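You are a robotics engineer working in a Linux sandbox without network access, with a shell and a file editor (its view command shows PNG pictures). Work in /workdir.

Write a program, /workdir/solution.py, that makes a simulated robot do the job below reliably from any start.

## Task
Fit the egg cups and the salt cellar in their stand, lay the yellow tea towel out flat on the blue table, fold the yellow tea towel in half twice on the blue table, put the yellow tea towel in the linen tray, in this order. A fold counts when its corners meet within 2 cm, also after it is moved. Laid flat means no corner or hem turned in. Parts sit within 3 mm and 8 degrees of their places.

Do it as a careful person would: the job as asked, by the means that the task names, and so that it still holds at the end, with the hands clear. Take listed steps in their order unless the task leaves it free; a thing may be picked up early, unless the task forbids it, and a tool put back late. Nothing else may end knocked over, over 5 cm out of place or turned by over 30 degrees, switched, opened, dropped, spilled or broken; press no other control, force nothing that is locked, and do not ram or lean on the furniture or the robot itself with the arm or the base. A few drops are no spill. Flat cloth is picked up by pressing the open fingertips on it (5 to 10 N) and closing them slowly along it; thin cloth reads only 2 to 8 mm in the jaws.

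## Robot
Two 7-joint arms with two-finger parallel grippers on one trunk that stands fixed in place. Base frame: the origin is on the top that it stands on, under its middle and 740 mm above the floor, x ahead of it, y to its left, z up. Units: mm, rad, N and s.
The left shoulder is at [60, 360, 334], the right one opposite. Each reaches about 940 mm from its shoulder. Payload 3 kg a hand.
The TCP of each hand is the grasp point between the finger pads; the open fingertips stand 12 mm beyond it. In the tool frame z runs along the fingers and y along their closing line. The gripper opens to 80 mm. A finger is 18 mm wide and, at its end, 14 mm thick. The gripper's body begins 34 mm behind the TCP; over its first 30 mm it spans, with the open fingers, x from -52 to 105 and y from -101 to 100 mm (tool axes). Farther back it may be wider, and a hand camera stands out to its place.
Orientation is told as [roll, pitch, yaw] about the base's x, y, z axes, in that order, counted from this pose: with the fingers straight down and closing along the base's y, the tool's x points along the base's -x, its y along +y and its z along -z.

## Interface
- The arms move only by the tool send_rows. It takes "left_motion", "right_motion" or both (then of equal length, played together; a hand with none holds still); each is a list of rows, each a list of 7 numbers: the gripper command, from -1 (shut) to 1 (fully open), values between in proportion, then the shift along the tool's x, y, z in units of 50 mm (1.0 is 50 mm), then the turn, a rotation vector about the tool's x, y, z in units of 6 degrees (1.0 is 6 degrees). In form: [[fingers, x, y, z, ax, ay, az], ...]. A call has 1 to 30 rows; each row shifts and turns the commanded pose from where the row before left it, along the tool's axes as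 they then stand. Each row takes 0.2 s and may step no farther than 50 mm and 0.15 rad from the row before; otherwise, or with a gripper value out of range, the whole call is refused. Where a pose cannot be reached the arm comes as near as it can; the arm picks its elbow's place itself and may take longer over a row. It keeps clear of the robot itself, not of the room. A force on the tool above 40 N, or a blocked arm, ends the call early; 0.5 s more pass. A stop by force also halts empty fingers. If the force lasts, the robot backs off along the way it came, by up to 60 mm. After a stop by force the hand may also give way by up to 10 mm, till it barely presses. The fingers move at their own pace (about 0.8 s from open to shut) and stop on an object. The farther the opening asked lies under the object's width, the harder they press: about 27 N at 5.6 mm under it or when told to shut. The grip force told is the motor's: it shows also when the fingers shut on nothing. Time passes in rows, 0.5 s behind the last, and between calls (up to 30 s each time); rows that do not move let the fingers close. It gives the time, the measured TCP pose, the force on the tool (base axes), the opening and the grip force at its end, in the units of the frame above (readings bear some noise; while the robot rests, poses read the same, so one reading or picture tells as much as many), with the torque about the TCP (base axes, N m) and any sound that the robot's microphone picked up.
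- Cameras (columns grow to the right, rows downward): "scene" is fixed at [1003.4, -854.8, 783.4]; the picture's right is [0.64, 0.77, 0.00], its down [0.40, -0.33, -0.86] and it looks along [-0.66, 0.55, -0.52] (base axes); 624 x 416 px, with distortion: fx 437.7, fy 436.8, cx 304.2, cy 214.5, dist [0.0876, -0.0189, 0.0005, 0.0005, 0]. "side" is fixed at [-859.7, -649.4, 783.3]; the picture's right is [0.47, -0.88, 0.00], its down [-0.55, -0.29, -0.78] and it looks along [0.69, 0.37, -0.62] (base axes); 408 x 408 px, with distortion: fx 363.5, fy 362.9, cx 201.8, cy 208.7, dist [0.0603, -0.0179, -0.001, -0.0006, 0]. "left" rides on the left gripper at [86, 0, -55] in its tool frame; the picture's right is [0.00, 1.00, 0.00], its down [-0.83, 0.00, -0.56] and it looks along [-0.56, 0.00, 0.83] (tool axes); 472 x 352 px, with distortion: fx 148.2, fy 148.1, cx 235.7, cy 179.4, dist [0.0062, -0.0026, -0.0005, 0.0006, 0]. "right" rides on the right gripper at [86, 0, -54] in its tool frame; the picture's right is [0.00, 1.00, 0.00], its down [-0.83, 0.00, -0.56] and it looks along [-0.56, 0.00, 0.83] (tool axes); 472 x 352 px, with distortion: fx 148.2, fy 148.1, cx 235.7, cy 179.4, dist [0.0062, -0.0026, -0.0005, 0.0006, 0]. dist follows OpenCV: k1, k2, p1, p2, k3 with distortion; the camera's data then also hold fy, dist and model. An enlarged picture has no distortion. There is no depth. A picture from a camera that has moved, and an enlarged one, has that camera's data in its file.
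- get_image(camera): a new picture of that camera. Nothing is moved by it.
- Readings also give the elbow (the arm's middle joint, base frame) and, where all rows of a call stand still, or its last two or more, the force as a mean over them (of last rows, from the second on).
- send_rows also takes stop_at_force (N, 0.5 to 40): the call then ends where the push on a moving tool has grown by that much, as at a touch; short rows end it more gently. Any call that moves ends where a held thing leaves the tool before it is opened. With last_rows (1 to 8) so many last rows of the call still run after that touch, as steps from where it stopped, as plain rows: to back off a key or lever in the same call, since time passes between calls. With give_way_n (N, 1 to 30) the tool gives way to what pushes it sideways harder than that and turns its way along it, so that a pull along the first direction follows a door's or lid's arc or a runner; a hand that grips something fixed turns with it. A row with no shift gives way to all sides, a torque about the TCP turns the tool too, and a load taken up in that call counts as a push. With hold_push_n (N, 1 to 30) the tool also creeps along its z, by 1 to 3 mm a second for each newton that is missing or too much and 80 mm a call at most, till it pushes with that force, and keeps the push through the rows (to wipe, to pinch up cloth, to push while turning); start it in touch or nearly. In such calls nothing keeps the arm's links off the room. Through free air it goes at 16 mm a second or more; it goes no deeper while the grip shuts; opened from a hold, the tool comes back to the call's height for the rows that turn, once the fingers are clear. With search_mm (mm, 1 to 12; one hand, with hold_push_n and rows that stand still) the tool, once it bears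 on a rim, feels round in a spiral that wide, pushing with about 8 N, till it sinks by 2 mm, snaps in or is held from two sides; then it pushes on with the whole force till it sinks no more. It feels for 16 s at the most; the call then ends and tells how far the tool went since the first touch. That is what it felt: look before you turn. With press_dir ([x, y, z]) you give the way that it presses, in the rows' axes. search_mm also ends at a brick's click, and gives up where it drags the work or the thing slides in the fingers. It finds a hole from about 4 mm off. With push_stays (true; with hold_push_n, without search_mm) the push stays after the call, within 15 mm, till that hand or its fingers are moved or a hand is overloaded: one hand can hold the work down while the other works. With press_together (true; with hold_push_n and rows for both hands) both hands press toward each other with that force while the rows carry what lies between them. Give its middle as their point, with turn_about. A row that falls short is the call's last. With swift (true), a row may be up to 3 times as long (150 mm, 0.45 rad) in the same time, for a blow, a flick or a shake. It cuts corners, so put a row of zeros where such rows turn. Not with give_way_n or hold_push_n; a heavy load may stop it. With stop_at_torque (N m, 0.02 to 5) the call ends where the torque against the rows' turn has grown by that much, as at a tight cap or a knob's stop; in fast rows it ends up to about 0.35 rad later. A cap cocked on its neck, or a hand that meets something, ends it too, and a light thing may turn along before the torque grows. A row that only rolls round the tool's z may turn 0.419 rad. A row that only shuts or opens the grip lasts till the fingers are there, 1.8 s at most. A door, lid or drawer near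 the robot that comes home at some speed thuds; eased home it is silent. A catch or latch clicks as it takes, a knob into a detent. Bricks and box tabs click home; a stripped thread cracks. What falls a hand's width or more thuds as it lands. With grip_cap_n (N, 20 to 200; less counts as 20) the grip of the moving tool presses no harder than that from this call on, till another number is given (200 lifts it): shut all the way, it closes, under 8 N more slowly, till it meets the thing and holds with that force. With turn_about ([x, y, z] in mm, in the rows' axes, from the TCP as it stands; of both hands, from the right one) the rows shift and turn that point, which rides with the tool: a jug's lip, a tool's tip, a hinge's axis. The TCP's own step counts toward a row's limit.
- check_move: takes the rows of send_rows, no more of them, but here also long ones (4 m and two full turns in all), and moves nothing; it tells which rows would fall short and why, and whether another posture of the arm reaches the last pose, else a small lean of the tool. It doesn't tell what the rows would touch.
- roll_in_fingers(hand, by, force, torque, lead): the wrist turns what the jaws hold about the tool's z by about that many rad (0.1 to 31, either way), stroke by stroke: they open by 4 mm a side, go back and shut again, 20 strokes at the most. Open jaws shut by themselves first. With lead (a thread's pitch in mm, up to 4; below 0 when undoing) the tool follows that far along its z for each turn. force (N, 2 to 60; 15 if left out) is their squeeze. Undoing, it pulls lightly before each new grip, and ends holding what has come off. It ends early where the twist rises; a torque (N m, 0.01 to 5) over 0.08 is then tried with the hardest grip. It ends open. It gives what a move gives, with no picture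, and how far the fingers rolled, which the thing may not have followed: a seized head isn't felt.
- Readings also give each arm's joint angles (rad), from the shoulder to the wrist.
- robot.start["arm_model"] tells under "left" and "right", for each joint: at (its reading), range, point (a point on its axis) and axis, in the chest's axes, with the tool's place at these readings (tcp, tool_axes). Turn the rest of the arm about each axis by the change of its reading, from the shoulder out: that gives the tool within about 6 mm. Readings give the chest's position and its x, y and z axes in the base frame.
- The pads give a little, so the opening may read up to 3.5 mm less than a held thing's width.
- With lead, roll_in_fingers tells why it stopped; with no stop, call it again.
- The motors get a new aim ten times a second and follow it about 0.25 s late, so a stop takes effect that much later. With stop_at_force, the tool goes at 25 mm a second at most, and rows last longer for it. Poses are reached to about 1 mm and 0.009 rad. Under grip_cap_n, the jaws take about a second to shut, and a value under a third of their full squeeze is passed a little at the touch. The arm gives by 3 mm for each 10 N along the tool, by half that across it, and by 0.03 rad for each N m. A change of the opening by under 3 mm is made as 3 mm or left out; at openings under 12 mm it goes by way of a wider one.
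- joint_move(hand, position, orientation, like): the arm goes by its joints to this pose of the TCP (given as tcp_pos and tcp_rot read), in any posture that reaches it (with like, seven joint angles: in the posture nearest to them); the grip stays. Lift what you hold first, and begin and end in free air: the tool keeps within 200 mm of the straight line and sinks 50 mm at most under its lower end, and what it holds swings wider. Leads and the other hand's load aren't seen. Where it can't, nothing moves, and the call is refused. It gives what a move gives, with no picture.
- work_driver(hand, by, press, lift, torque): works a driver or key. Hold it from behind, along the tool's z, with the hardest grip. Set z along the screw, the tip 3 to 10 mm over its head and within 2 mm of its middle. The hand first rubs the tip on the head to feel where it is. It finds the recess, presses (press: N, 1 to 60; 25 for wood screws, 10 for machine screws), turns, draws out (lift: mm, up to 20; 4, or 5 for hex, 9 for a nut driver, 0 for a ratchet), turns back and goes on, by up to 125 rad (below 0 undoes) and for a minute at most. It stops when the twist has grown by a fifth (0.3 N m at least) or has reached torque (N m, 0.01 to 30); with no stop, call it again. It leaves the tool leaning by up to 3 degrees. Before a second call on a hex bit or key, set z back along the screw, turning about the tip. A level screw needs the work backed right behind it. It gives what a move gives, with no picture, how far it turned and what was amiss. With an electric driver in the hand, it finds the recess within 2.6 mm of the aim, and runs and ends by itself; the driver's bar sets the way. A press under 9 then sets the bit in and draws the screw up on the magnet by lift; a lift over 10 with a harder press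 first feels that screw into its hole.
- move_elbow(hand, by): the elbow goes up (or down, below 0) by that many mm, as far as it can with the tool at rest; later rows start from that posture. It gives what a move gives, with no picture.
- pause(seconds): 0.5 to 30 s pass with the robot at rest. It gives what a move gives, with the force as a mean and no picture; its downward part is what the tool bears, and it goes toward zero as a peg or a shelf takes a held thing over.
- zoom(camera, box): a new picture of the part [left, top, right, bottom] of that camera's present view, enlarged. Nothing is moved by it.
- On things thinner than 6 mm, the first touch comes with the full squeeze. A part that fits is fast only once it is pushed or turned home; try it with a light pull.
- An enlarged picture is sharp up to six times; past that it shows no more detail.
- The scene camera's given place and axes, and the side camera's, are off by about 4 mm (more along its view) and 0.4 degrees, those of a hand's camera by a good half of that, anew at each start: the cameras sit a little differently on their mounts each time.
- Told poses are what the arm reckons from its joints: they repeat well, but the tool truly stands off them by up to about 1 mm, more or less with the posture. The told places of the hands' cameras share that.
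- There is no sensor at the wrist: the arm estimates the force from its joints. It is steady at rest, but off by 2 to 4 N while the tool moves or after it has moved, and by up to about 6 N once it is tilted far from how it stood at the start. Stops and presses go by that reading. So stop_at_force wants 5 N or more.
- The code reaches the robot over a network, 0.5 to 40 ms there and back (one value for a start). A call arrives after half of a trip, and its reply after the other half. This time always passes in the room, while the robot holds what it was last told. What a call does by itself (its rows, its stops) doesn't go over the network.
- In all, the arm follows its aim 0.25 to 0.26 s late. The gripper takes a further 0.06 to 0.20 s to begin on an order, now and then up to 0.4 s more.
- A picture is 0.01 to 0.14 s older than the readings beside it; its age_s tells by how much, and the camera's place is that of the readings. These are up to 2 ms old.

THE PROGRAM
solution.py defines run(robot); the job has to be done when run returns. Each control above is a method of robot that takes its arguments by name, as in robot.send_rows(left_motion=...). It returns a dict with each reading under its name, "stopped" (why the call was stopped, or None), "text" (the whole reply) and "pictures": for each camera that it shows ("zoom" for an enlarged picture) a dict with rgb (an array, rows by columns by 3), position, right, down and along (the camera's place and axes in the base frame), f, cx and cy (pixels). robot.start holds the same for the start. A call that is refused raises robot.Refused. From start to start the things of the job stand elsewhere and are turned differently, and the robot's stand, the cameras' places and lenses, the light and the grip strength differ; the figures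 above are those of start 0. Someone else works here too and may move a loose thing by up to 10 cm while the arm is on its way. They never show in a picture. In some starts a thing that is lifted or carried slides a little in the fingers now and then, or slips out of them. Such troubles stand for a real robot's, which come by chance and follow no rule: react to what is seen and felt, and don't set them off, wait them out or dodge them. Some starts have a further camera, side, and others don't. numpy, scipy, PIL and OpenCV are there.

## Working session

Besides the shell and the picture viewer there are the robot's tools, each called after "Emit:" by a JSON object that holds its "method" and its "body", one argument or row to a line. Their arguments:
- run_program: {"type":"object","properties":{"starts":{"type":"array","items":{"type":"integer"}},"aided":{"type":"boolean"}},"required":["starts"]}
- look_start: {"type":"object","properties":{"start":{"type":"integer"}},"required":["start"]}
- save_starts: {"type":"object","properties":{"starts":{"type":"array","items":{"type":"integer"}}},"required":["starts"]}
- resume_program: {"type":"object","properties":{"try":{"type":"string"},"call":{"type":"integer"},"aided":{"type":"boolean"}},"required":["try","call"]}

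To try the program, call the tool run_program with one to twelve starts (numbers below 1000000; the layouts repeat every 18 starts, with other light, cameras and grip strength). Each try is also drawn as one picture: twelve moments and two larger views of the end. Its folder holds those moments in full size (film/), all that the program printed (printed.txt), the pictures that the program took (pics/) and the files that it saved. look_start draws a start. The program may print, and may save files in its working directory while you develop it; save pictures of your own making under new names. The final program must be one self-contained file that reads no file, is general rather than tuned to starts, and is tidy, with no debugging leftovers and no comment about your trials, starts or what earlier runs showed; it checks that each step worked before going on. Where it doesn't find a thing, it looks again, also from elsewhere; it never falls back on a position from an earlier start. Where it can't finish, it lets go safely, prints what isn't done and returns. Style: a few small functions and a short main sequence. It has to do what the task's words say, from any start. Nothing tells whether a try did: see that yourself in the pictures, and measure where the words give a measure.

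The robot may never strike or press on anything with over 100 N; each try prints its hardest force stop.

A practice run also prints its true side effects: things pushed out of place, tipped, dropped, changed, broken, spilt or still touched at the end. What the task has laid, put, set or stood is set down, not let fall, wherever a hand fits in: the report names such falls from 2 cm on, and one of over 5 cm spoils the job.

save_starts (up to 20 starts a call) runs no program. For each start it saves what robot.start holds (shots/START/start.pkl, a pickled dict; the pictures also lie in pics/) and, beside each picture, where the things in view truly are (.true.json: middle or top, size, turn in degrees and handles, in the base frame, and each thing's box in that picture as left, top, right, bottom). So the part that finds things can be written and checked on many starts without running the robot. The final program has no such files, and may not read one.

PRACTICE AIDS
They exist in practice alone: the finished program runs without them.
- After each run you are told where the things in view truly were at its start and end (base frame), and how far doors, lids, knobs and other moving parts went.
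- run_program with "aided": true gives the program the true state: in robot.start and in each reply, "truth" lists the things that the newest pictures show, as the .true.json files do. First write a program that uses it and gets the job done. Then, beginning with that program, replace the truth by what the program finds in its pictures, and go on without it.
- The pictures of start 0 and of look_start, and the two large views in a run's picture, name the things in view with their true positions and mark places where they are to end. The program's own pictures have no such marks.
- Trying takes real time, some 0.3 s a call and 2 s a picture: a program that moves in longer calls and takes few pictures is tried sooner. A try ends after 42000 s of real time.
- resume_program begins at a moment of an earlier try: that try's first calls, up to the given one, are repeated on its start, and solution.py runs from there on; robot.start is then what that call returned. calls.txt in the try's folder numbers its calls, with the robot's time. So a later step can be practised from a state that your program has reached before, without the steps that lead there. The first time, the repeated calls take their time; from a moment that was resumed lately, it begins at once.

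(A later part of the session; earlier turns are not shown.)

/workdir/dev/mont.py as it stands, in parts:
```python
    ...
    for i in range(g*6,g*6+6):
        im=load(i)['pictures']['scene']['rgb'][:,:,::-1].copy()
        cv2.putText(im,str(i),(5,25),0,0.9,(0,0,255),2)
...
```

View /workdir/dev/m_scene0.png

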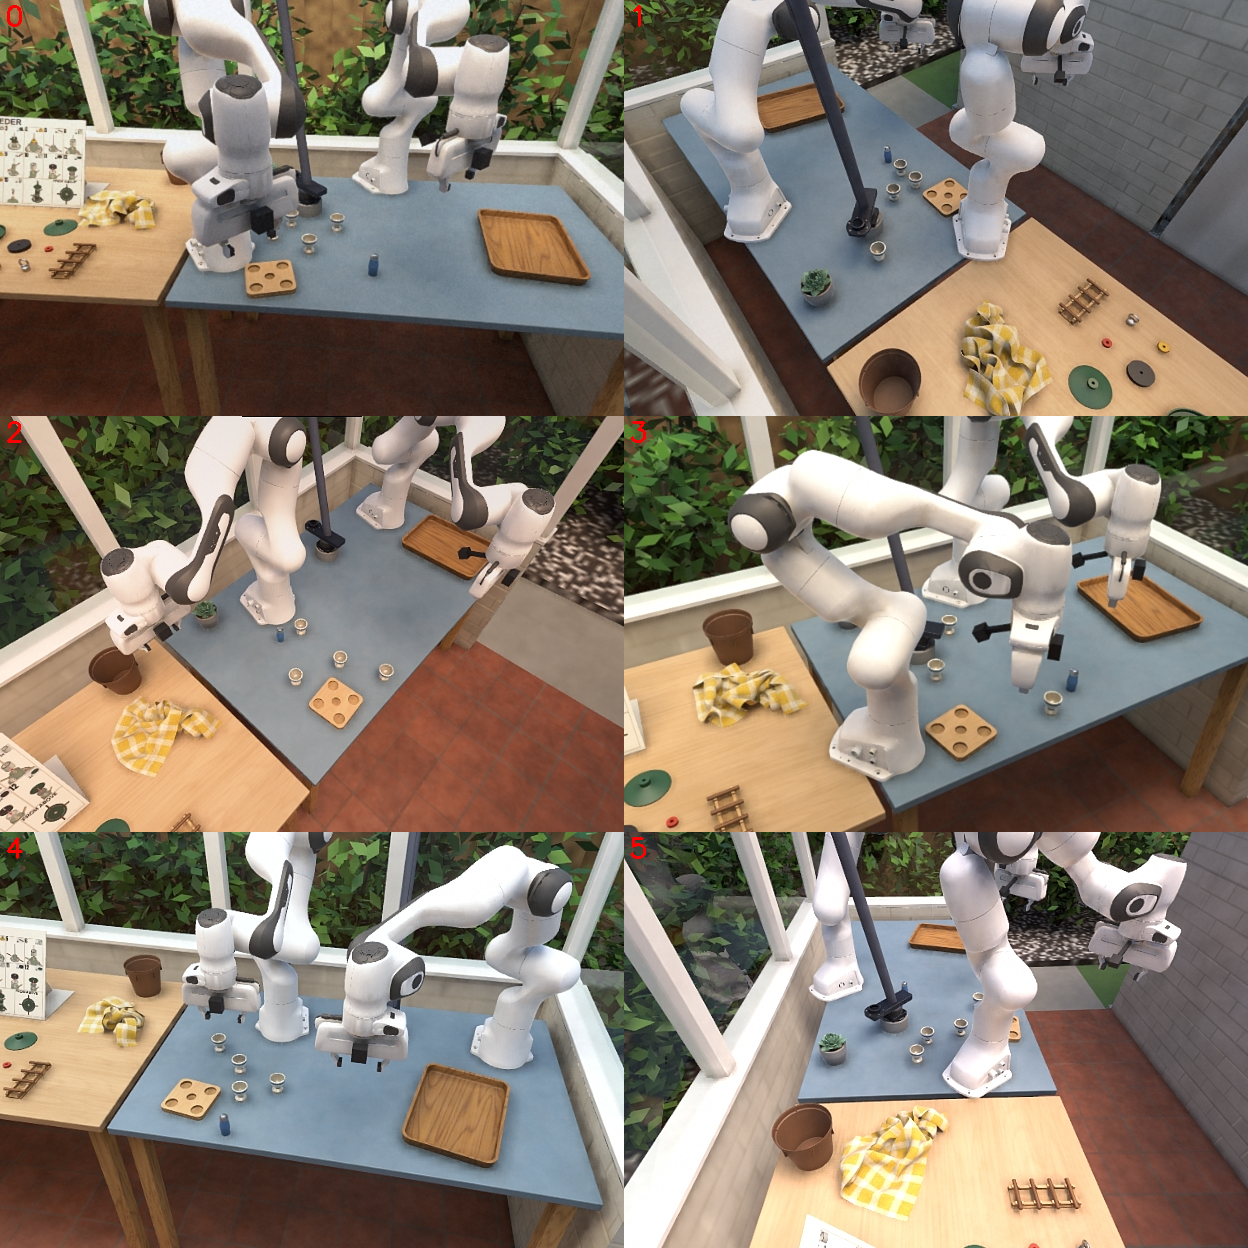

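View /workdir/dev/m_scene1.png

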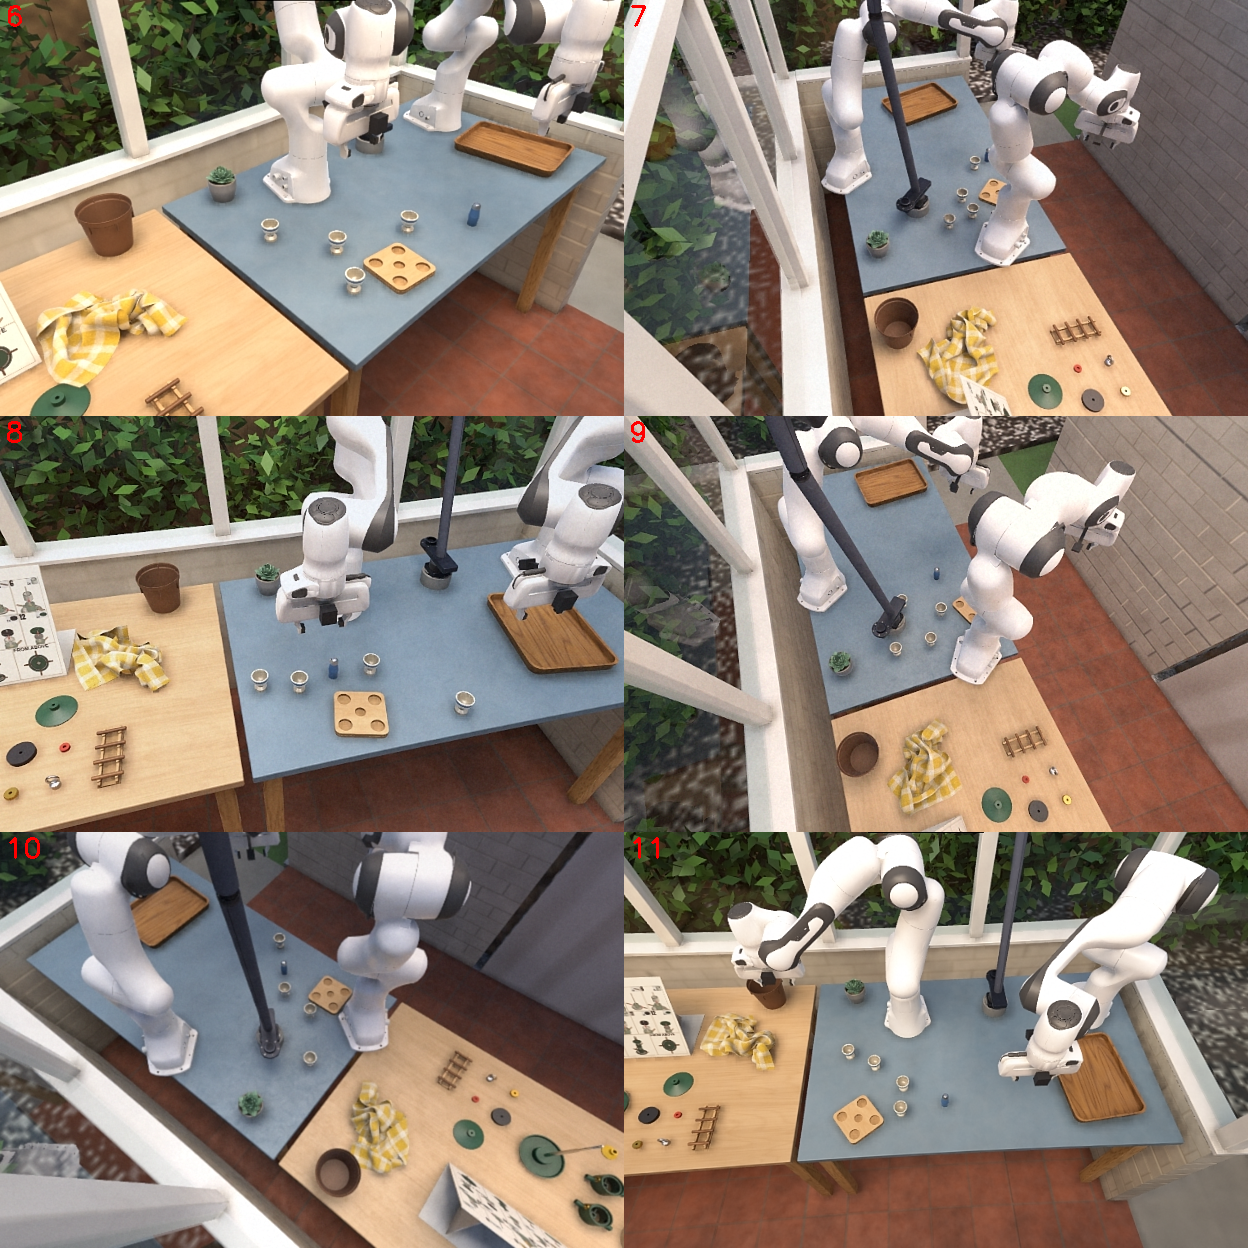

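View /workdir/dev/m_scene2.png

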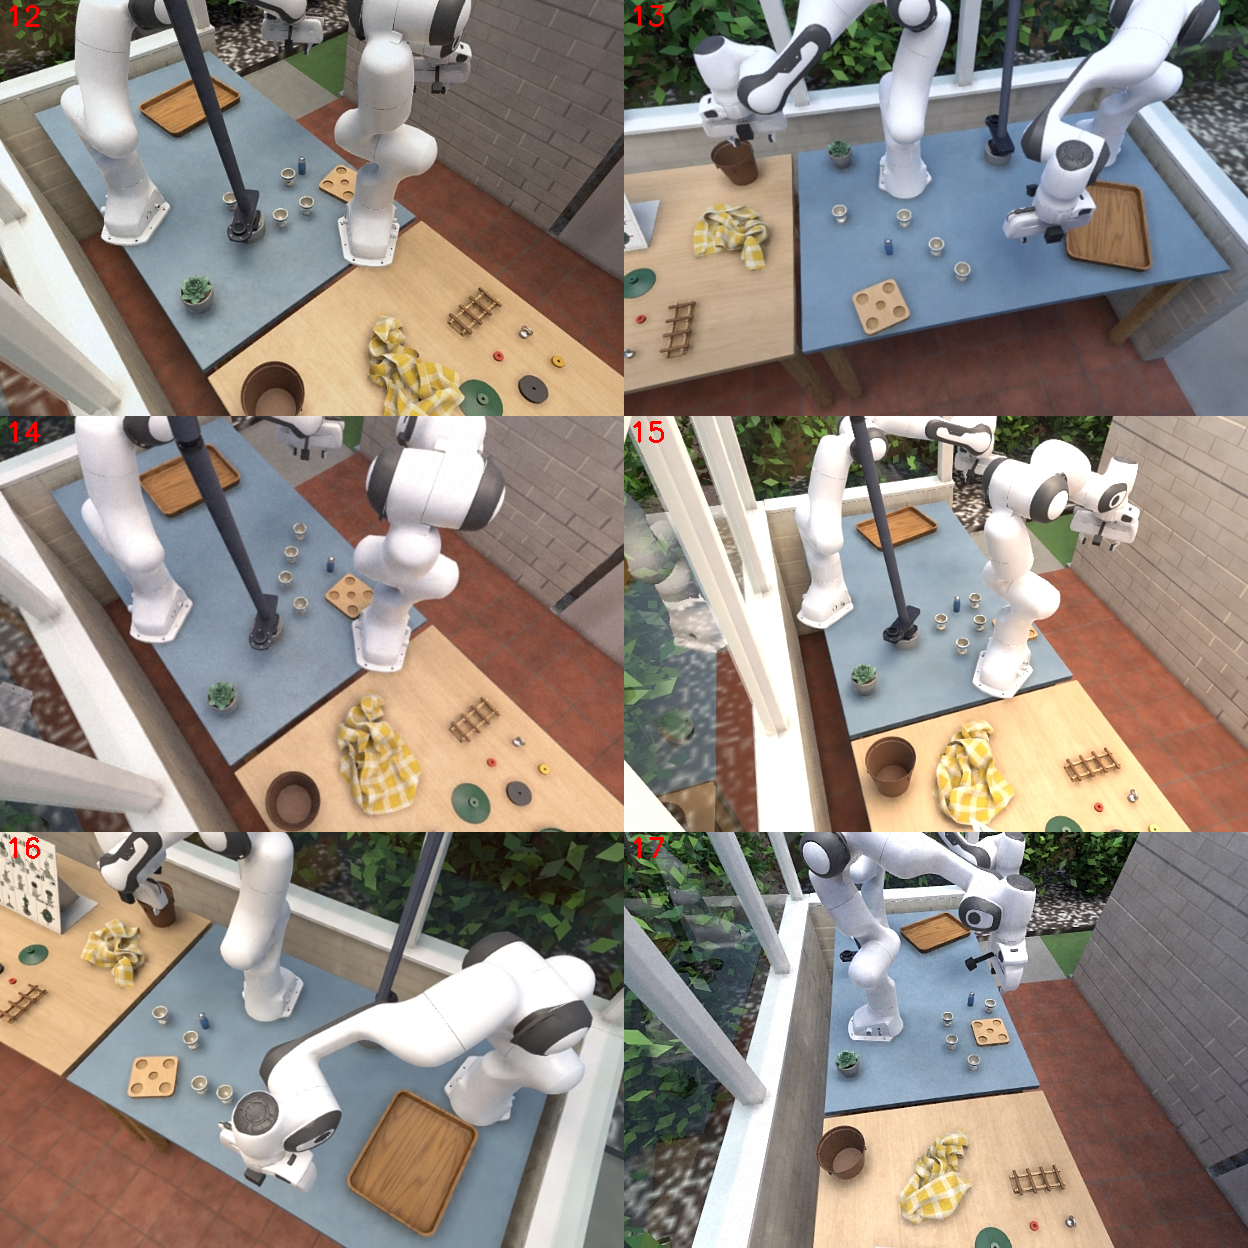

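View /workdir/dev/m_side0.png

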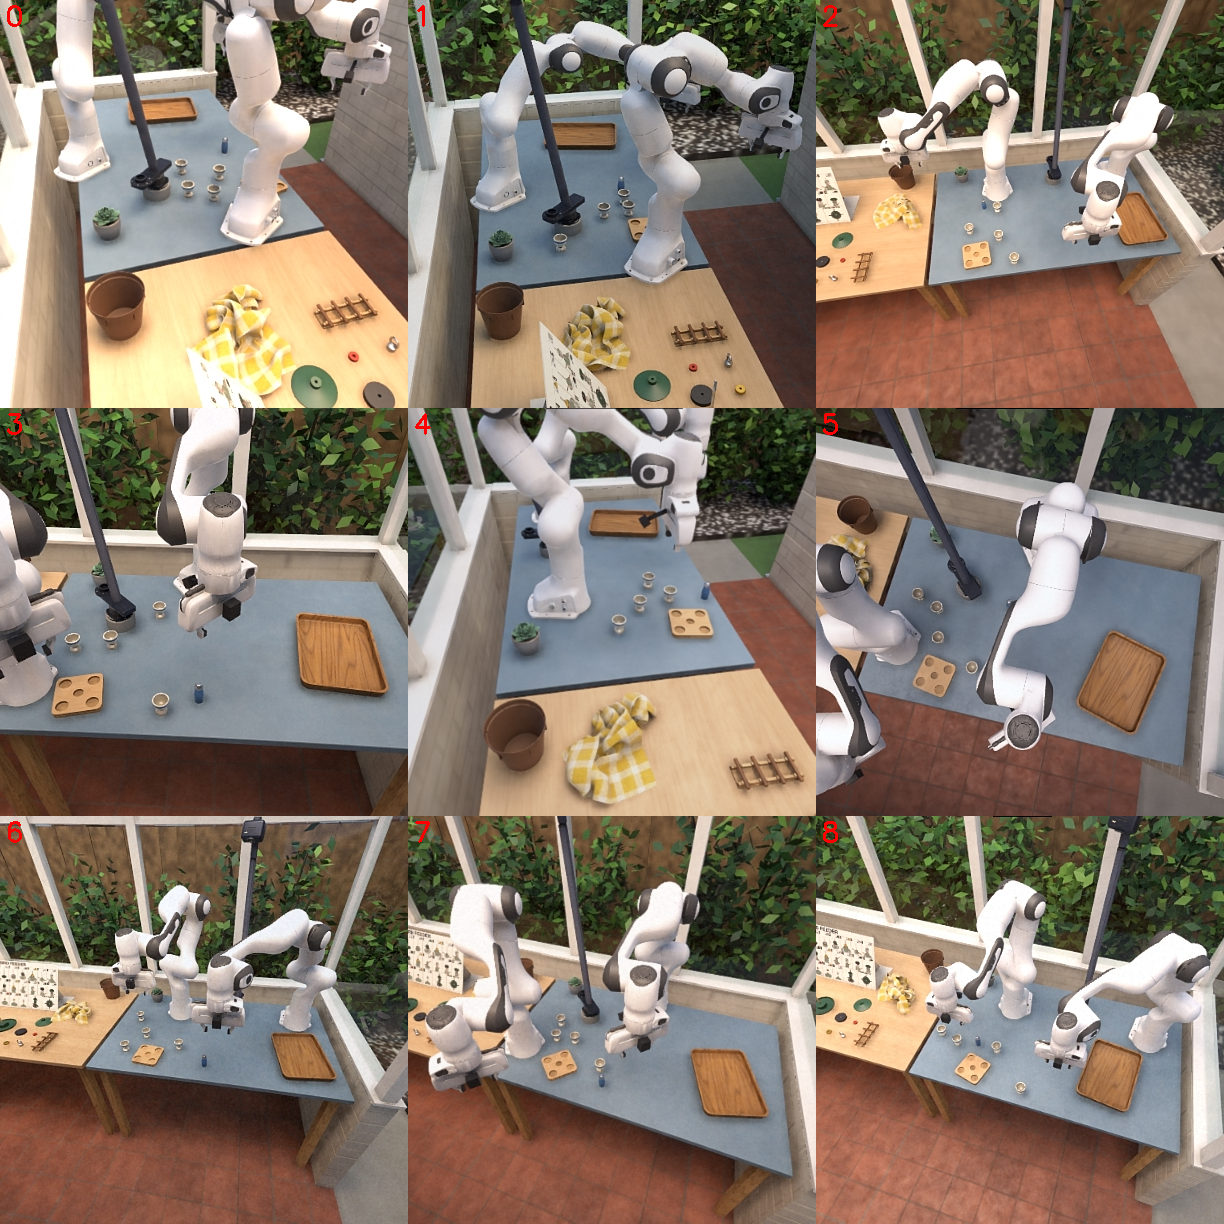

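```bash
cd /workdir && cat > dev/util.py <<'E'
import pickle, numpy as np, cv2, json, glob
def load(i): return pickle.load(open(f'/workdir/shots/{i}/start.pkl','rb'))
def truth(i):
    th={}
    for f in sorted(glob.glob(f'/workdir/shots/{i}/pics/*.true.json')):
        for t in json.load(open(f))['things']:
            th[(t['name'],tuple(t.get('centre',t.get('top'))))]=t
    return list(th.values())
def project(p,X):
    X=np.asarray(X,float)-np.asarray(p['position'])
    z=X@np.asarray(p['along']); z=np.where(z>1,z,np.nan)
    x=X@np.asarray(p['right'])/z; y=X@np.asarray(p['down'])/z
    d=p.get('dist')
    if d is not None:
        r2=x*x+y*y; r2=np.where(r2>6,np.nan,r2); k=1+d[0]*r2+d[1]*r2*r2+d[4]*r2**3
        x,y=x*k+2*d[2]*x*y+d[3]*(r2+2*x*x),y*k+d[2]*(r2+2*y*y)+2*d[3]*x*y
    return np.stack([p['f']*x+p['cx'],p.get('fy',p['f'])*y+p['cy']],-1)
def ortho(p,x0,x1,y0,y1,res,z=0):
    # picture: up = +x, left = +y
    xs=np.arange(x1,x0,-res); ys=np.arange(y1,y0,-res)
    X,Y=np.meshgrid(xs,ys,indexing='ij')
    uv=np.nan_to_num(project(p,np.stack([X,Y,X*0+z],-1)),nan=-99).astype(np.float32)
    return cv2.remap(p['rgb'],uv[...,0],uv[...,1],cv2.INTER_LINEAR)
def loadpic(f):
    p=json.load(open(f[:-4]+'.json')); p['rgb']=cv2.imread(f)[:,:,::-1].copy(); return p
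E
cat > dev/o.py <<'E'
from util import *
ims=[]
for i,c in ((11,'scene'),(9,'scene'),(5,'side'),(7,'scene')):
    s=load(i); x0,x1,y0,y1=-800,1100,-1300,900; res=3
    im=ortho(s['pictures'][c],x0,x1,y0,y1,res)[:,:,::-1].copy()
    f=lambda x,y:(int((y1-y)/res),int((x1-x)/res))
    for x in range(x0,x1,200): cv2.line(im,f(x,y0),f(x,y1),(255,255,255) if x else (0,0,255),1); cv2.putText(im,str(x),f(x,y1),0,.4,(0,255,255))
    for y in range(-1200,y1,200): cv2.line(im,f(x0,y),f(x1,y),(255,255,255) if y else (0,0,255),1); cv2.putText(im,str(y),f(x0+20,y),0,.4,(0,255,255))
    ims.append(im)
cv2.imwrite('o.png',np.vstack([np.hstack(ims[:2]),np.hstack(ims[2:])]))
E
cd dev && python3 o.py; python3 - <<'E'
from util import *
for i in range(18):
    for t in truth(i):
        if 'towel' in t['name']:
            c=np.array(t['own_corners']); print(i,t['own_corners'],[int(np.linalg.norm(c[a]-c[b])) for a,b in((0,1),(1,2),(2,3),(3,0),(0,2),(1,3))])
E
```

```text
0 [[-231.0, -452.0, 1.0], [-343.0, -502.0, 1.0], [-403.0, -473.0, 42.0], [-399.0, -640.0, 1.0]] [122, 78, 172, 252, 178, 148]
1 [[-220.0, -369.0, 1.0], [-332.0, -409.0, 1.0], [-423.0, -331.0, 35.0], [-418.0, -529.0, 1.0]] [118, 124, 200, 254, 209, 147]
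2 [[250.0, -788.0, 1.0], [199.0, -888.0, 1.0], [-10.0, -908.0, 1.0], [239.0, -1020.0, 1.0]] [112, 209, 273, 232, 286, 137]
3 [[-206.0, -278.0, 1.0], [-303.0, -321.0, 1.0], [-397.0, -253.0, 31.0], [-420.0, -398.0, 1.0]] [106, 119, 149, 245, 194, 140]
4 [[234.0, -806.0, 1.0], [176.0, -894.0, 1.0], [94.0, -921.0, 41.0], [207.0, -1033.0, 1.0]] [105, 95, 164, 228, 185, 142]
5 [[-174.0, -391.0, 1.0], [-298.0, -404.0, 1.0], [-361.0, -320.0, 13.0], [-448.0, -516.0, 1.0]] [124, 105, 214, 301, 200, 187]
6 [[261.0, -906.0, 1.0], [230.0, -1006.0, 1.0], [123.0, -1018.0, 36.0], [277.0, -1143.0, 8.0]] [104, 113, 200, 237, 181, 145]
7 [[-261.0, -449.0, 1.0], [-377.0, -443.0, 1.0], [-454.0, -329.0, 24.0], [-500.0, -543.0, 1.0]] [116, 139, 220, 256, 228, 158]
8 [[251.0, -902.0, 1.0], [241.0, -955.0, 18.0], [71.0, -1005.0, 70.0], [206.0, -1077.0, 4.0]] [56, 184, 166, 180, 218, 127]
9 [[-268.0, -322.0, 1.0], [-377.0, -367.0, 2.0], [-463.0, -297.0, 53.0], [-428.0, -497.0, 1.0]] [117, 122, 209, 237, 203, 139]
10 [[-200.0, -310.0, 1.0], [-322.0, -307.0, 1.0], [-404.0, -232.0, 22.0], [-388.0, -346.0, 19.0]] [122, 113, 115, 192, 219, 78]
11 [[242.0, -857.0, 1.0], [174.0, -943.0, 1.0], [38.0, -947.0, 32.0], [136.0, -1111.0, 3.0]] [109, 139, 193, 275, 225, 172]
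12 [[-229.0, -394.0, 1.0], [-332.0, -426.0, 1.0], [-415.0, -410.0, 33.0], [-363.0, -575.0, 1.0]] [107, 90, 175, 225, 189, 152]
13 [[311.0, -830.0, 1.0], [238.0, -905.0, 1.0], [114.0, -849.0, 3.0], [222.0, -1005.0, 12.0]] [104, 136, 189, 196, 197, 101]
14 [[-151.0, -333.0, 1.0], [-260.0, -350.0, 1.0], [-354.0, -285.0, 61.0], [-396.0, -459.0, 1.0]] [110, 129, 188, 275, 217, 174]
15 [[-192.0, -381.0, 1.0], [-316.0, -413.0, 1.0], [-401.0, -326.0, 28.0], [-402.0, -518.0, 1.0]] [128, 124, 193, 250, 217, 135]
16 [[226.0, -788.0, 1.0], [184.0, -901.0, 1.0], [105.0, -944.0, 56.0], [217.0, -1034.0, 1.0]] [120, 105, 153, 246, 204, 137]
17 [[272.0, -851.0, 1.0], [219.0, -975.0, 1.0], [109.0, -975.0, 14.0], [237.0, -988.0, 6.0]] [134, 110, 128, 141, 205, 22]
```

View /workdir/dev/o.png

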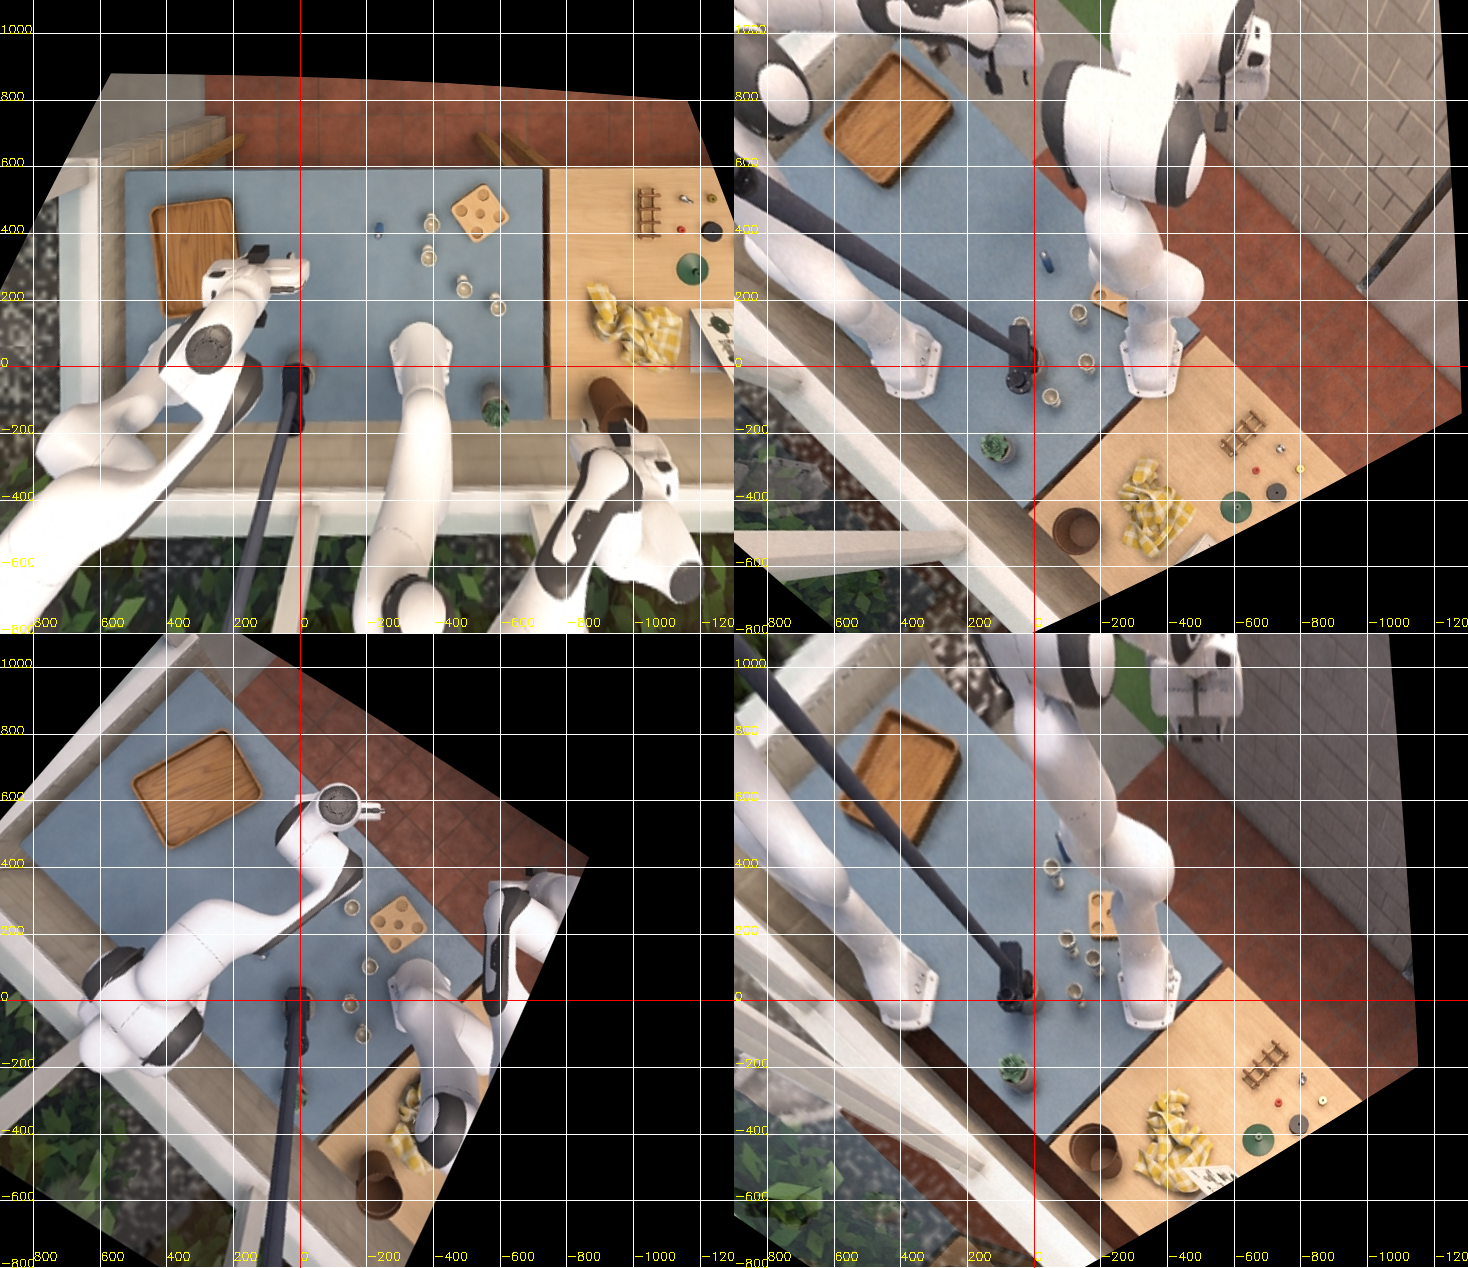

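```bash
cd /workdir && cat > dev/lib0.py <<'E'
import time
import numpy as np, cv2
from scipy.spatial.transform import Rotation as Rot
np.set_printoptions(precision=1,suppress=True,linewidth=160)
R0=np.diag([-1.,1.,-1.])
def rot_of(rpy): return Rot.from_euler('xyz',rpy).as_matrix()@R0
def rpy_of(R): return Rot.from_matrix(R@R0).as_euler('xyz')
def down(yaw,pitch=0): return rot_of([0,pitch,yaw])
class B:
    def __init__(s,robot):
        s.r=robot; s.s=robot.start; s.g={h:s.s[h+'_width']/40-1 if s.s[h+'_grip_force']<3 else -1 for h in('left','right')}; s.t0=time.time(); s.truth=s.s.get('truth')
    def call(s,name,**k):
        t=time.time(); r=getattr(s.r,name)(**k)
        if 'left_tcp_pos' in r: s.s=r
        if r.get('truth'): s.truth=r['truth']
        h='left' if ('left_motion' in k or k.get('hand')=='left') else 'right'
        print(name,'real %.1f'%(time.time()-t),'t',r.get('t'),r.get('stopped'),h,r.get(h+'_tcp_pos'),r.get(h+'_tcp_rot'),r.get(h+'_wrist_force'),r.get(h+'_width'),r.get(h+'_grip_force'),list(r.get('pictures',{})),flush=True)
        return r
    def pose(s,h): return np.array(s.s[h+'_tcp_pos']),rot_of(s.s[h+'_tcp_rot'])
    def rows(s,h,p,R=None,n=None,step=45,g=None,frm=None):
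        p0,Ra=frm or s.pose(h); R=Ra if R is None else R; p=np.array(p,float)
        rv=Rot.from_matrix(Ra.T@R).as_rotvec()
        n=n or max(1,int(np.ceil(max(np.linalg.norm(p-p0)/step,np.linalg.norm(rv)/0.14))))
        g0=s.g[h]; g=g0 if g is None else g; out=[]
        for i in range(n):
            Ri=Ra@Rot.from_rotvec(rv*i/n).as_matrix()
            out.append([g0+(g-g0)*(i+1)/n,*(Ri.T@(p-p0)/n/50),*(rv/n/np.radians(6))])
        return [[float(x) for x in r] for r in out]
    def send(s,rows,**k):
        n=len(next(iter(rows.values())))
        for i in range(0,n,30):
            r=s.call('send_rows',**{h+'_motion':v[i:i+30] for h,v in rows.items()},**k)
            if r['stopped']: break
        for h,v in rows.items(): s.g[h]=v[-1][0]
        return r
    def move(s,h,p,R=None,n=None,step=45,g=None,**k): return s.send({h:s.rows(h,p,R,n,step,g)},**k)
    def thing(s,name):
        T=s.truth['things'] if isinstance(s.truth,dict) else s.truth
        return [t for t in T if name in t['name']]
E
cat > dev/e1.py <<'E'
def run(robot):
    b=B(robot)
    print(robot.start.get('truth'))
    tw=b.thing('towel')[0]
    r=b.call('zoom',camera='scene',box=[90,260,240,370]); print({k:(v if k!='rgb' else v.shape) for k,v in r['pictures']['zoom'].items()}); print(r['text'])
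    r=b.call('zoom',camera='scene',box=[270,200,400,320]); print({k:(v if k!='rgb' else v.shape) for k,v in r['pictures']['zoom'].items()})
    r=b.move('right',[140,-880,300],down(-1.57,0.3)); print(r['text'])
    r=b.call('get_image',camera='right'); print(r['text'])
    r=b.call('zoom',camera='right',box=[136,60,336,260]); print({k:(v if k!='rgb' else v.shape) for k,v in r['pictures']['zoom'].items()})
    c=np.array(tw['own_corners'][0]); m=np.array(tw['centre']); d=(m-c)[:2]; d/=np.linalg.norm(d)
    p=c[:2]+d*18
    yaw=np.arctan2(d[1],d[0])
    b.move('right',[*p,40],down(yaw),g=0)
    b.move('right',[*p,15])
    r=b.move('right',[*p,15],n=5,hold_push_n=7); print(r['text'])
    r=b.move('right',b.pose('right')[0],n=10,g=-1,hold_push_n=7); print(r['text'])
    b.call('get_image',camera='right')
    b.move('right',[*p,300]);b.move('right',[*p,650])
    b.call('get_image',camera='scene'); print(b.thing('towel'))
    r=b.call('check_move',right_motion=b.rows('right',[450,-300,650],down(0),n=3)); print(r)
    b.move('right',[450,-500,650],down(-0.5))
    b.move('right',[450,-200,650],down(0))
    b.call('pause',seconds=1)
    b.call('get_image',camera='scene'); print(b.thing('towel'))
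    b.call('get_image',camera='side')
    r=b.call('check_move',left_motion=b.rows('left',[0,0,100],down(0),n=10)); print(r)
    print(time.time()-b.t0)
E
cat dev/lib0.py dev/e1.py > solution.py
```

```text
(no output)
```

Emit:
{"method": "run_program", "body": {
  "starts": [2],
  "aided": true
}}

```text
start 2: the program ran to its end; ended at 22 s after 20 calls; force stops 0; side effects: drying towel is still touched; picture: runs/002_start2/film.png
truly, at the start (base frame, mm): egg cup stand middle [474.0, -502.0, 8.0], turned 95.0 degrees; banded egg cup middle [326.0, -532.0, 26.0], turned 41.0 degrees; banded egg cup middle [531.0, -319.0, 26.0], turned 13.0 degrees; banded egg cup middle [199.0, -373.0, 26.0], turned -37.0 degrees; banded egg cup middle [390.0, -382.0, 26.0], turned -21.0 degrees; blue salt cellar middle [168.0, -447.0, 35.0], turned 1.0 degrees; yellow tea towel middle [144.0, -906.0, 22.0], its own corners [[250.0, -788.0, 1.0], [199.0, -888.0, 1.0], [-10.0, -908.0, 1.0], [239.0, -1020.0, 1.0]], 25% lying open; blue table top [210.0, -100.0, 0.0], turned -90.0 degrees; linen tray inside top [361.0, 365.0, 5.0], turned -89.0 degrees; plastic plant pot middle [-85.0, -910.0, 60.0], turned -90.0 degrees; succulent middle [-85.0, -570.0, 53.0], turned 160.0 degrees
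truly, at the end (base frame, mm): egg cup stand middle [474.0, -502.0, 8.0], turned 95.0 degrees; banded egg cup middle [326.0, -532.0, 26.0], turned 41.0 degrees; banded egg cup middle [531.0, -319.0, 26.0], turned 13.0 degrees; banded egg cup middle [199.0, -373.0, 26.0], turned -37.0 degrees; banded egg cup middle [390.0, -382.0, 26.0], turned -21.0 degrees; blue salt cellar middle [168.0, -447.0, 35.0], turned 1.0 degrees; yellow tea towel middle [469.0, -196.0, 356.0], its own corners [[435.0, -200.0, 649.0], [436.0, -158.0, 340.0], [452.0, -254.0, 66.0], [510.0, -181.0, 178.0]], 8% lying open; blue table top [210.0, -100.0, 0.0], turned -90.0 degrees; linen tray inside top [361.0, 365.0, 5.0], turned -89.0 degrees
end_rows real 8.6 t 20.1 None right [447.8, -199.3, 649.6] [0.0, 0.0, 0.003] [0.6, -0.4, -3.5] 2.2 26.0 []
pause real 5.2 t 21.6 None right [447.7, -199.7, 649.7] [-0.001, 0.0, 0.003] [0.5, -0.4, -3.5] 2.2 26.2 []
get_image real 0.8 t None None right None None None None None ['scene']
[{'name': 'yellow tea towel', 'centre': [468.0, -194.0, 356.0], 'corners': [[531.0, -232.0, 120.0], [502.0, -115.0, 335.0], [428.0, -150.0, 309.0], [410.0, -232.0, 145.0]], 'top_z': 654.0, 'own_corners': [[435.0, -200.0, 649.0], [434.0, -157.0, 340.0], [451.0, -251.0, 65.0], [509.0, -177.0, 178.0]], 'lies_open': 0.08}]
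get_image real 0.6 t None None right None None None None None ['side']
check_move real 0.5 t None None left None None None None None []
{'stopped': None, 'text': "left hand would fall short: row 9, 10 (row 9: the arm would meet the robot's body; short by 45.0 mm and 0.0 rad; no clear posture reaches the last pose from here)", 'left hand would fall short': "row 9, 10 (row 9: the arm would meet the robot's body; short by 45.0 mm and 0.0 rad; no clear posture reaches the last pose from here)", 'truth': [{'name': 'egg cup stand', 'centre': [474.0, -502.0, 8.0], 'size': [132.0, 132.0, 16.0], 'yaw': 95.0, 'tilt': 0, 'foot_top_z': [0.0, 16.0]}, {'name': 'banded egg cup', 'centre': [326.0, -532.0, 26.0], 'size': [46.0, 43.0, 52.0], 'yaw': 41.0, 'tilt': 0, 'foot_top_z': [0.0, 52.0]}, {'name': 'banded egg cup', 'centre': [531.0, -319.0, 26.0], 'size': [46.0, 43.0, 52.0], 'yaw': 13.0, 'tilt': 0, 'foot_top_z': [0.0, 52.0]}, {'name': 'banded egg cup', 'centre': [199.0, -373.0, 26.0], 'size': [46.0, 43.0, 52.0], 'yaw': -37.0, 'tilt': 0, 'foot_top_z': [0.0, 52.0]}, {'name': 'banded egg cup', 'centre': [390.0, -382.0, 26.0], 'size': [46.0, 43.0, 52.0], 'yaw': -21.0, 'tilt': 0, 'foot_top_z': [0.0, 52.0]}, {'name': 'blue salt cellar', 'centre': [168.0, -447.0, 35.0], 'size': [29.0, 29.0, 70.0], 'yaw': 1.0, 'tilt': 0, 'foot_top_z': [0.0, 70.0]}, {'name': 'yellow tea towel', 'centre': [469.0, -195.0, 356.0], 'corners': [[531.0, -236.0, 121.0], [505.0, -118.0, 335.0], [430.0, -151.0, 308.0], [410.0, -233.0, 145.0]], 'top_z': 654.0, 'own_corners': [[435.0, -200.0, 649.0], [436.0, -158.0, 340.0], [451.0, -253.0, 66.0], [510.0, -180.0, 178.0]], 'lies_open': 0.08}, {'name': 'blue table', 'top': [210.0, -100.0, 0.0], 'size': [1250.0, 750.0], 'yaw': -90.0}, {'name': 'linen tray inside', 'top': [361.0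, 365.0, 5.0], 'size': [219.0, 309.0], 'yaw': -89.0}], 'pictures': {}}
79.55136966705322
```

```bash
cd /workdir && ls runs/* runs/002_start2/* && cut -c1-330 runs/002_start2/printed.txt | grep -v '^left_\|^chest' | head -90; cat runs/002_start2/calls.txt | cut -c1-150
```

```text
runs/002_start2/calls.txt
runs/002_start2/film.png
runs/002_start2/printed.txt
runs/002_start2/solution.py

runs/002_start2:
calls.txt
film
film.png
pics
printed.txt
solution.py

runs/002_start2/film:
00_0s.png
01_5s.png
02_5s.png
03_11s.png
04_11s.png
05_15s.png
06_15s.png
07_20s.png
08_20s.png
09_22s.png
10_22s.png
11_22s.png

runs/002_start2/pics:
000_left.json
000_left.png
000_right.json
000_right.png
000_scene.json
000_scene.png
000_side.json
000_side.png
001_zoom.json
001_zoom.png
002_zoom.json
002_zoom.png
004_right.json
004_right.png
005_zoom.json
005_zoom.png
012_right.json
012_right.png
015_scene.json
015_scene.png
021_scene.json
021_scene.png
022_side.json
022_side.png
[{'name': 'egg cup stand', 'centre': [474.0, -502.0, 8.0], 'size': [132.0, 132.0, 16.0], 'yaw': 95.0, 'tilt': 0, 'foot_top_z': [0.0, 16.0]}, {'name': 'banded egg cup', 'centre': [326.0, -532.0, 26.0], 'size': [46.0, 43.0, 52.0], 'yaw': 41.0, 'tilt': 0, 'foot_top_z': [0.0, 52.0]}, {'name': 'banded egg cup', 'centre': [531.0, -319
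zoom real 0.7 t None None right None None None None None ['zoom']
{'position': array([ 735.7, -930.9, 1123.2]), 'right': array([0.7, 0.7, 0. ]), 'down': array([ 0.6, -0.6, -0.6]), 'along': array([-0.4,  0.4, -0.8]), 'f': 1416.2, 'cx': 828.9, 'cy': -168.8, 'age_s': 0.015, 'rgb': (414, 624, 3)}
3.80 times; it has an f, cx and cy of its own
zoom real 0.4 t None None right None None None None None ['zoom']
{'position': array([ 735.7, -930.9, 1123.2]), 'right': array([0.7, 0.7, 0. ]), 'down': array([ 0.6, -0.6, -0.6]), 'along': array([-0.4,  0.4, -0.8]), 'f': 1291.1, 'cx': 206.1, 'cy': 50.1, 'age_s': 0.035, 'rgb': (414, 624, 3)}
send_rows real 2.9 t 3.0 None right [140.2, -880.2, 300.0] [-0.002, 0.3, -1.572] [-0.1, 1.4, -0.3] 80.0 0.1 []
t: 3.0
right_tcp_pos: [140.2, -880.2, 300.0]
right_tcp_rot: [-0.002, 0.3, -1.572]
right_wrist_force: [-0.1, 1.4, -0.3]
right_wrist_torque: [-0.32, 0.19, -0.13]
right_width: 80.0
right_grip_force: 0.1
right_joint angles: [-1.527, 0.141, 0.099, 1.929, 0.028, 1.368, 0.136]
right_elbow: [74.0, -486.1, 634.8]
right joints allow a turn about the tool's z of: [1.92, -3.84]
get_image real 0.5 t None None right None None None None None ['right']
taken
zoom real 0.4 t None None right None None None None None ['zoom']
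{'position': array([ 140.8, -815.1,  377.4]), 'right': array([ 1., -0., -0.]), 'down': array([-0. , -1. ,  0.3]), 'along': array([-0. , -0.3, -1. ]), 'f': 260.3, 'cx': 235.6, 'cy': 209.0, 'age_s': 0.031, 'rgb': (351, 472, 3)}
send_rows real 3.2 t 5.1 None right [238.4, -800.4, 40.1] [0.003, 0.004, -2.302] [0.2, -1.0, -0.5] 40.0 0.1 []
send_rows real 2.9 t 5.8 None right [238.4, -801.6, 15.3] [0.003, 0.005, -2.301] [-1.0, 2.2, 1.1] 40.0 0.1 []
send_rows real 5.6 t 7.4 None right [238.2, -801.7, 14.7] [0.011, 0.002, -2.299] [0.1, 1.9, 5.9] 40.0 0.1 []
t: 7.4
right_tcp_pos: [238.2, -801.7, 14.7]
right_tcp_rot: [0.011, 0.002, -2.299]
right_wrist_force: [0.1, 1.9, 5.9]
right_wrist_torque: [-0.28, -0.2, -0.06]
right_width: 40.0
right_grip_force: 0.1
right_joint angles: [-1.255, 0.482, 0.051, 2.433, -0.079, 0.22, 1.166]
right_elbow: [132.2, -567.0, 576.0]
right joints allow a turn about the tool's z of: [1.745, -5.585]
send_rows real 14.2 t 10.7 None right [238.2, -802.7, 14.8] [0.004, -0.002, -2.305] [0.6, 4.9, 9.6] 2.9 26.4 []
t: 10.7
right_tcp_pos: [238.2, -802.7, 14.8]
right_tcp_rot: [0.004, -0.002, -2.305]
right_wrist_force: [0.6, 4.9, 9.6]
right_mean force: [1.08, 1.37, 7.42]
right_wrist_torque: [-0.51, -0.31, -0.04]
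right_width: 2.9
right_grip_force: 26.4
right_joint angles: [-1.241, 0.482, 0.038, 2.426, -0.079, 0.23, 1.175]
right_elbow: [134.0, -566.9, 576.0]
right joints allow a turn about the tool's z of: [1.745, -5.585]
get_image real 0.9 t None None right None None None None None ['right']
send_rows real 9.6 t 12.6 None right [237.2, -800.6, 296.0] [-0.002, 0.001, -2.306] [-1.4, 0.2, -3.1] 2.6 25.9 []
send_rows real 9.2 t 14.9 None right [236.2, -801.1, 650.4] [0.0, 0.0, -2.299] [0.7, -1.2, -1.3] 2.6 26.0 []
get_image real 0.8 t None None right None None None None None ['scene']
[{'name': 'yellow tea towel', 'centre': [207.0, -833.0, 359.0], 'corners': [[259.0, -856.0, 248.0], [214.0, -761.0, 127.0], [156.0, -777.0, 123.0], [156.0, -915.0, 352.0]], 'top_z': 654.0, 'own_corners': [[247.0, -789.0, 650.0], [212.0, -878.0, 343.0], [229.0, -781.0, 66.0], [136.0, -866.0, 188.0]], 'lies_open': 0.08}]
check_move real 0.2 t None None right None None None None None []
{'stopped': None, 'text': 'every row is in reach', 'every row is in reach': '', 'truth': [{'name': 'egg cup stand', 'centre': [474.0, -502.0, 8.0], 'size': [132.0, 132.0, 16.0], 'yaw': 95.0, 'tilt': 0, 'foot_top_z': [0.0, 16.0]}, {'name': 'banded egg cup', 'centre': [326.0, -532.0, 26.0], 'size': [46.0, 43.0, 52.0], 'yaw': 41.0,
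send_rows real 12.4 t 18.1 None right [451.3, -500.8, 650.8] [0.003, -0.002, -0.506] [-0.2, 0.1, -1.5] 2.2 25.8 []
send_rows real 8.6 t 20.1 None right [447.8, -199.3, 649.6] [0.0, 0.0, 0.003] [0.6, -0.4, -3.5] 2.2 26.0 []
pause real 5.2 t 21.6 None right [447.7, -199.7, 649.7] [-0.001, 0.0, 0.003] [0.5, -0.4, -3.5] 2.2 26.2 []
get_image real 0.8 t None None right None None None None None ['scene']
[{'name': 'yellow tea towel', 'centre': [468.0, -194.0, 356.0], 'corners': [[531.0, -232.0, 120.0], [502.0, -115.0, 335.0], [428.0, -150.0, 309.0], [410.0, -232.0, 145.0]], 'top_z': 654.0, 'own_corners': [[435.0, -200.0, 649.0], [434.0, -157.0, 340.0], [451.0, -251.0, 65.0], [509.0, -177.0, 178.0]], 'lies_open': 0.08}]
get_image real 0.6 t None None right None None None None None ['side']
check_move real 0.5 t None None left None None None None None []
{'stopped': None, 'text': "left hand would fall short: row 9, 10 (row 9: the arm would meet the robot's body; short by 45.0 mm and 0.0 rad; no clear posture reaches the last pose from here)", 'left hand would fall short': "row 9, 10 (row 9: the arm would meet the robot's body; short by 45.0 mm and 0.0 rad; no clear posture reach
79.55136966705322
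1 0.0 s zoom
2 0.1 s zoom
3 3.0 s send_rows
4 3.0 s get_image
5 3.0 s zoom
6 5.1 s send_rows
7 5.8 s send_rows
8 7.4 s send_rows
9 10.7 s send_rows
10 10.7 s get_image
11 12.6 s send_rows
12 14.9 s send_rows
13 14.9 s get_image
14 14.9 s check_move
15 18.1 s send_rows
16 20.1 s send_rows
17 21.6 s pause
18 21.6 s get_image
19 21.7 s get_image
20 21.7 s check_move
```

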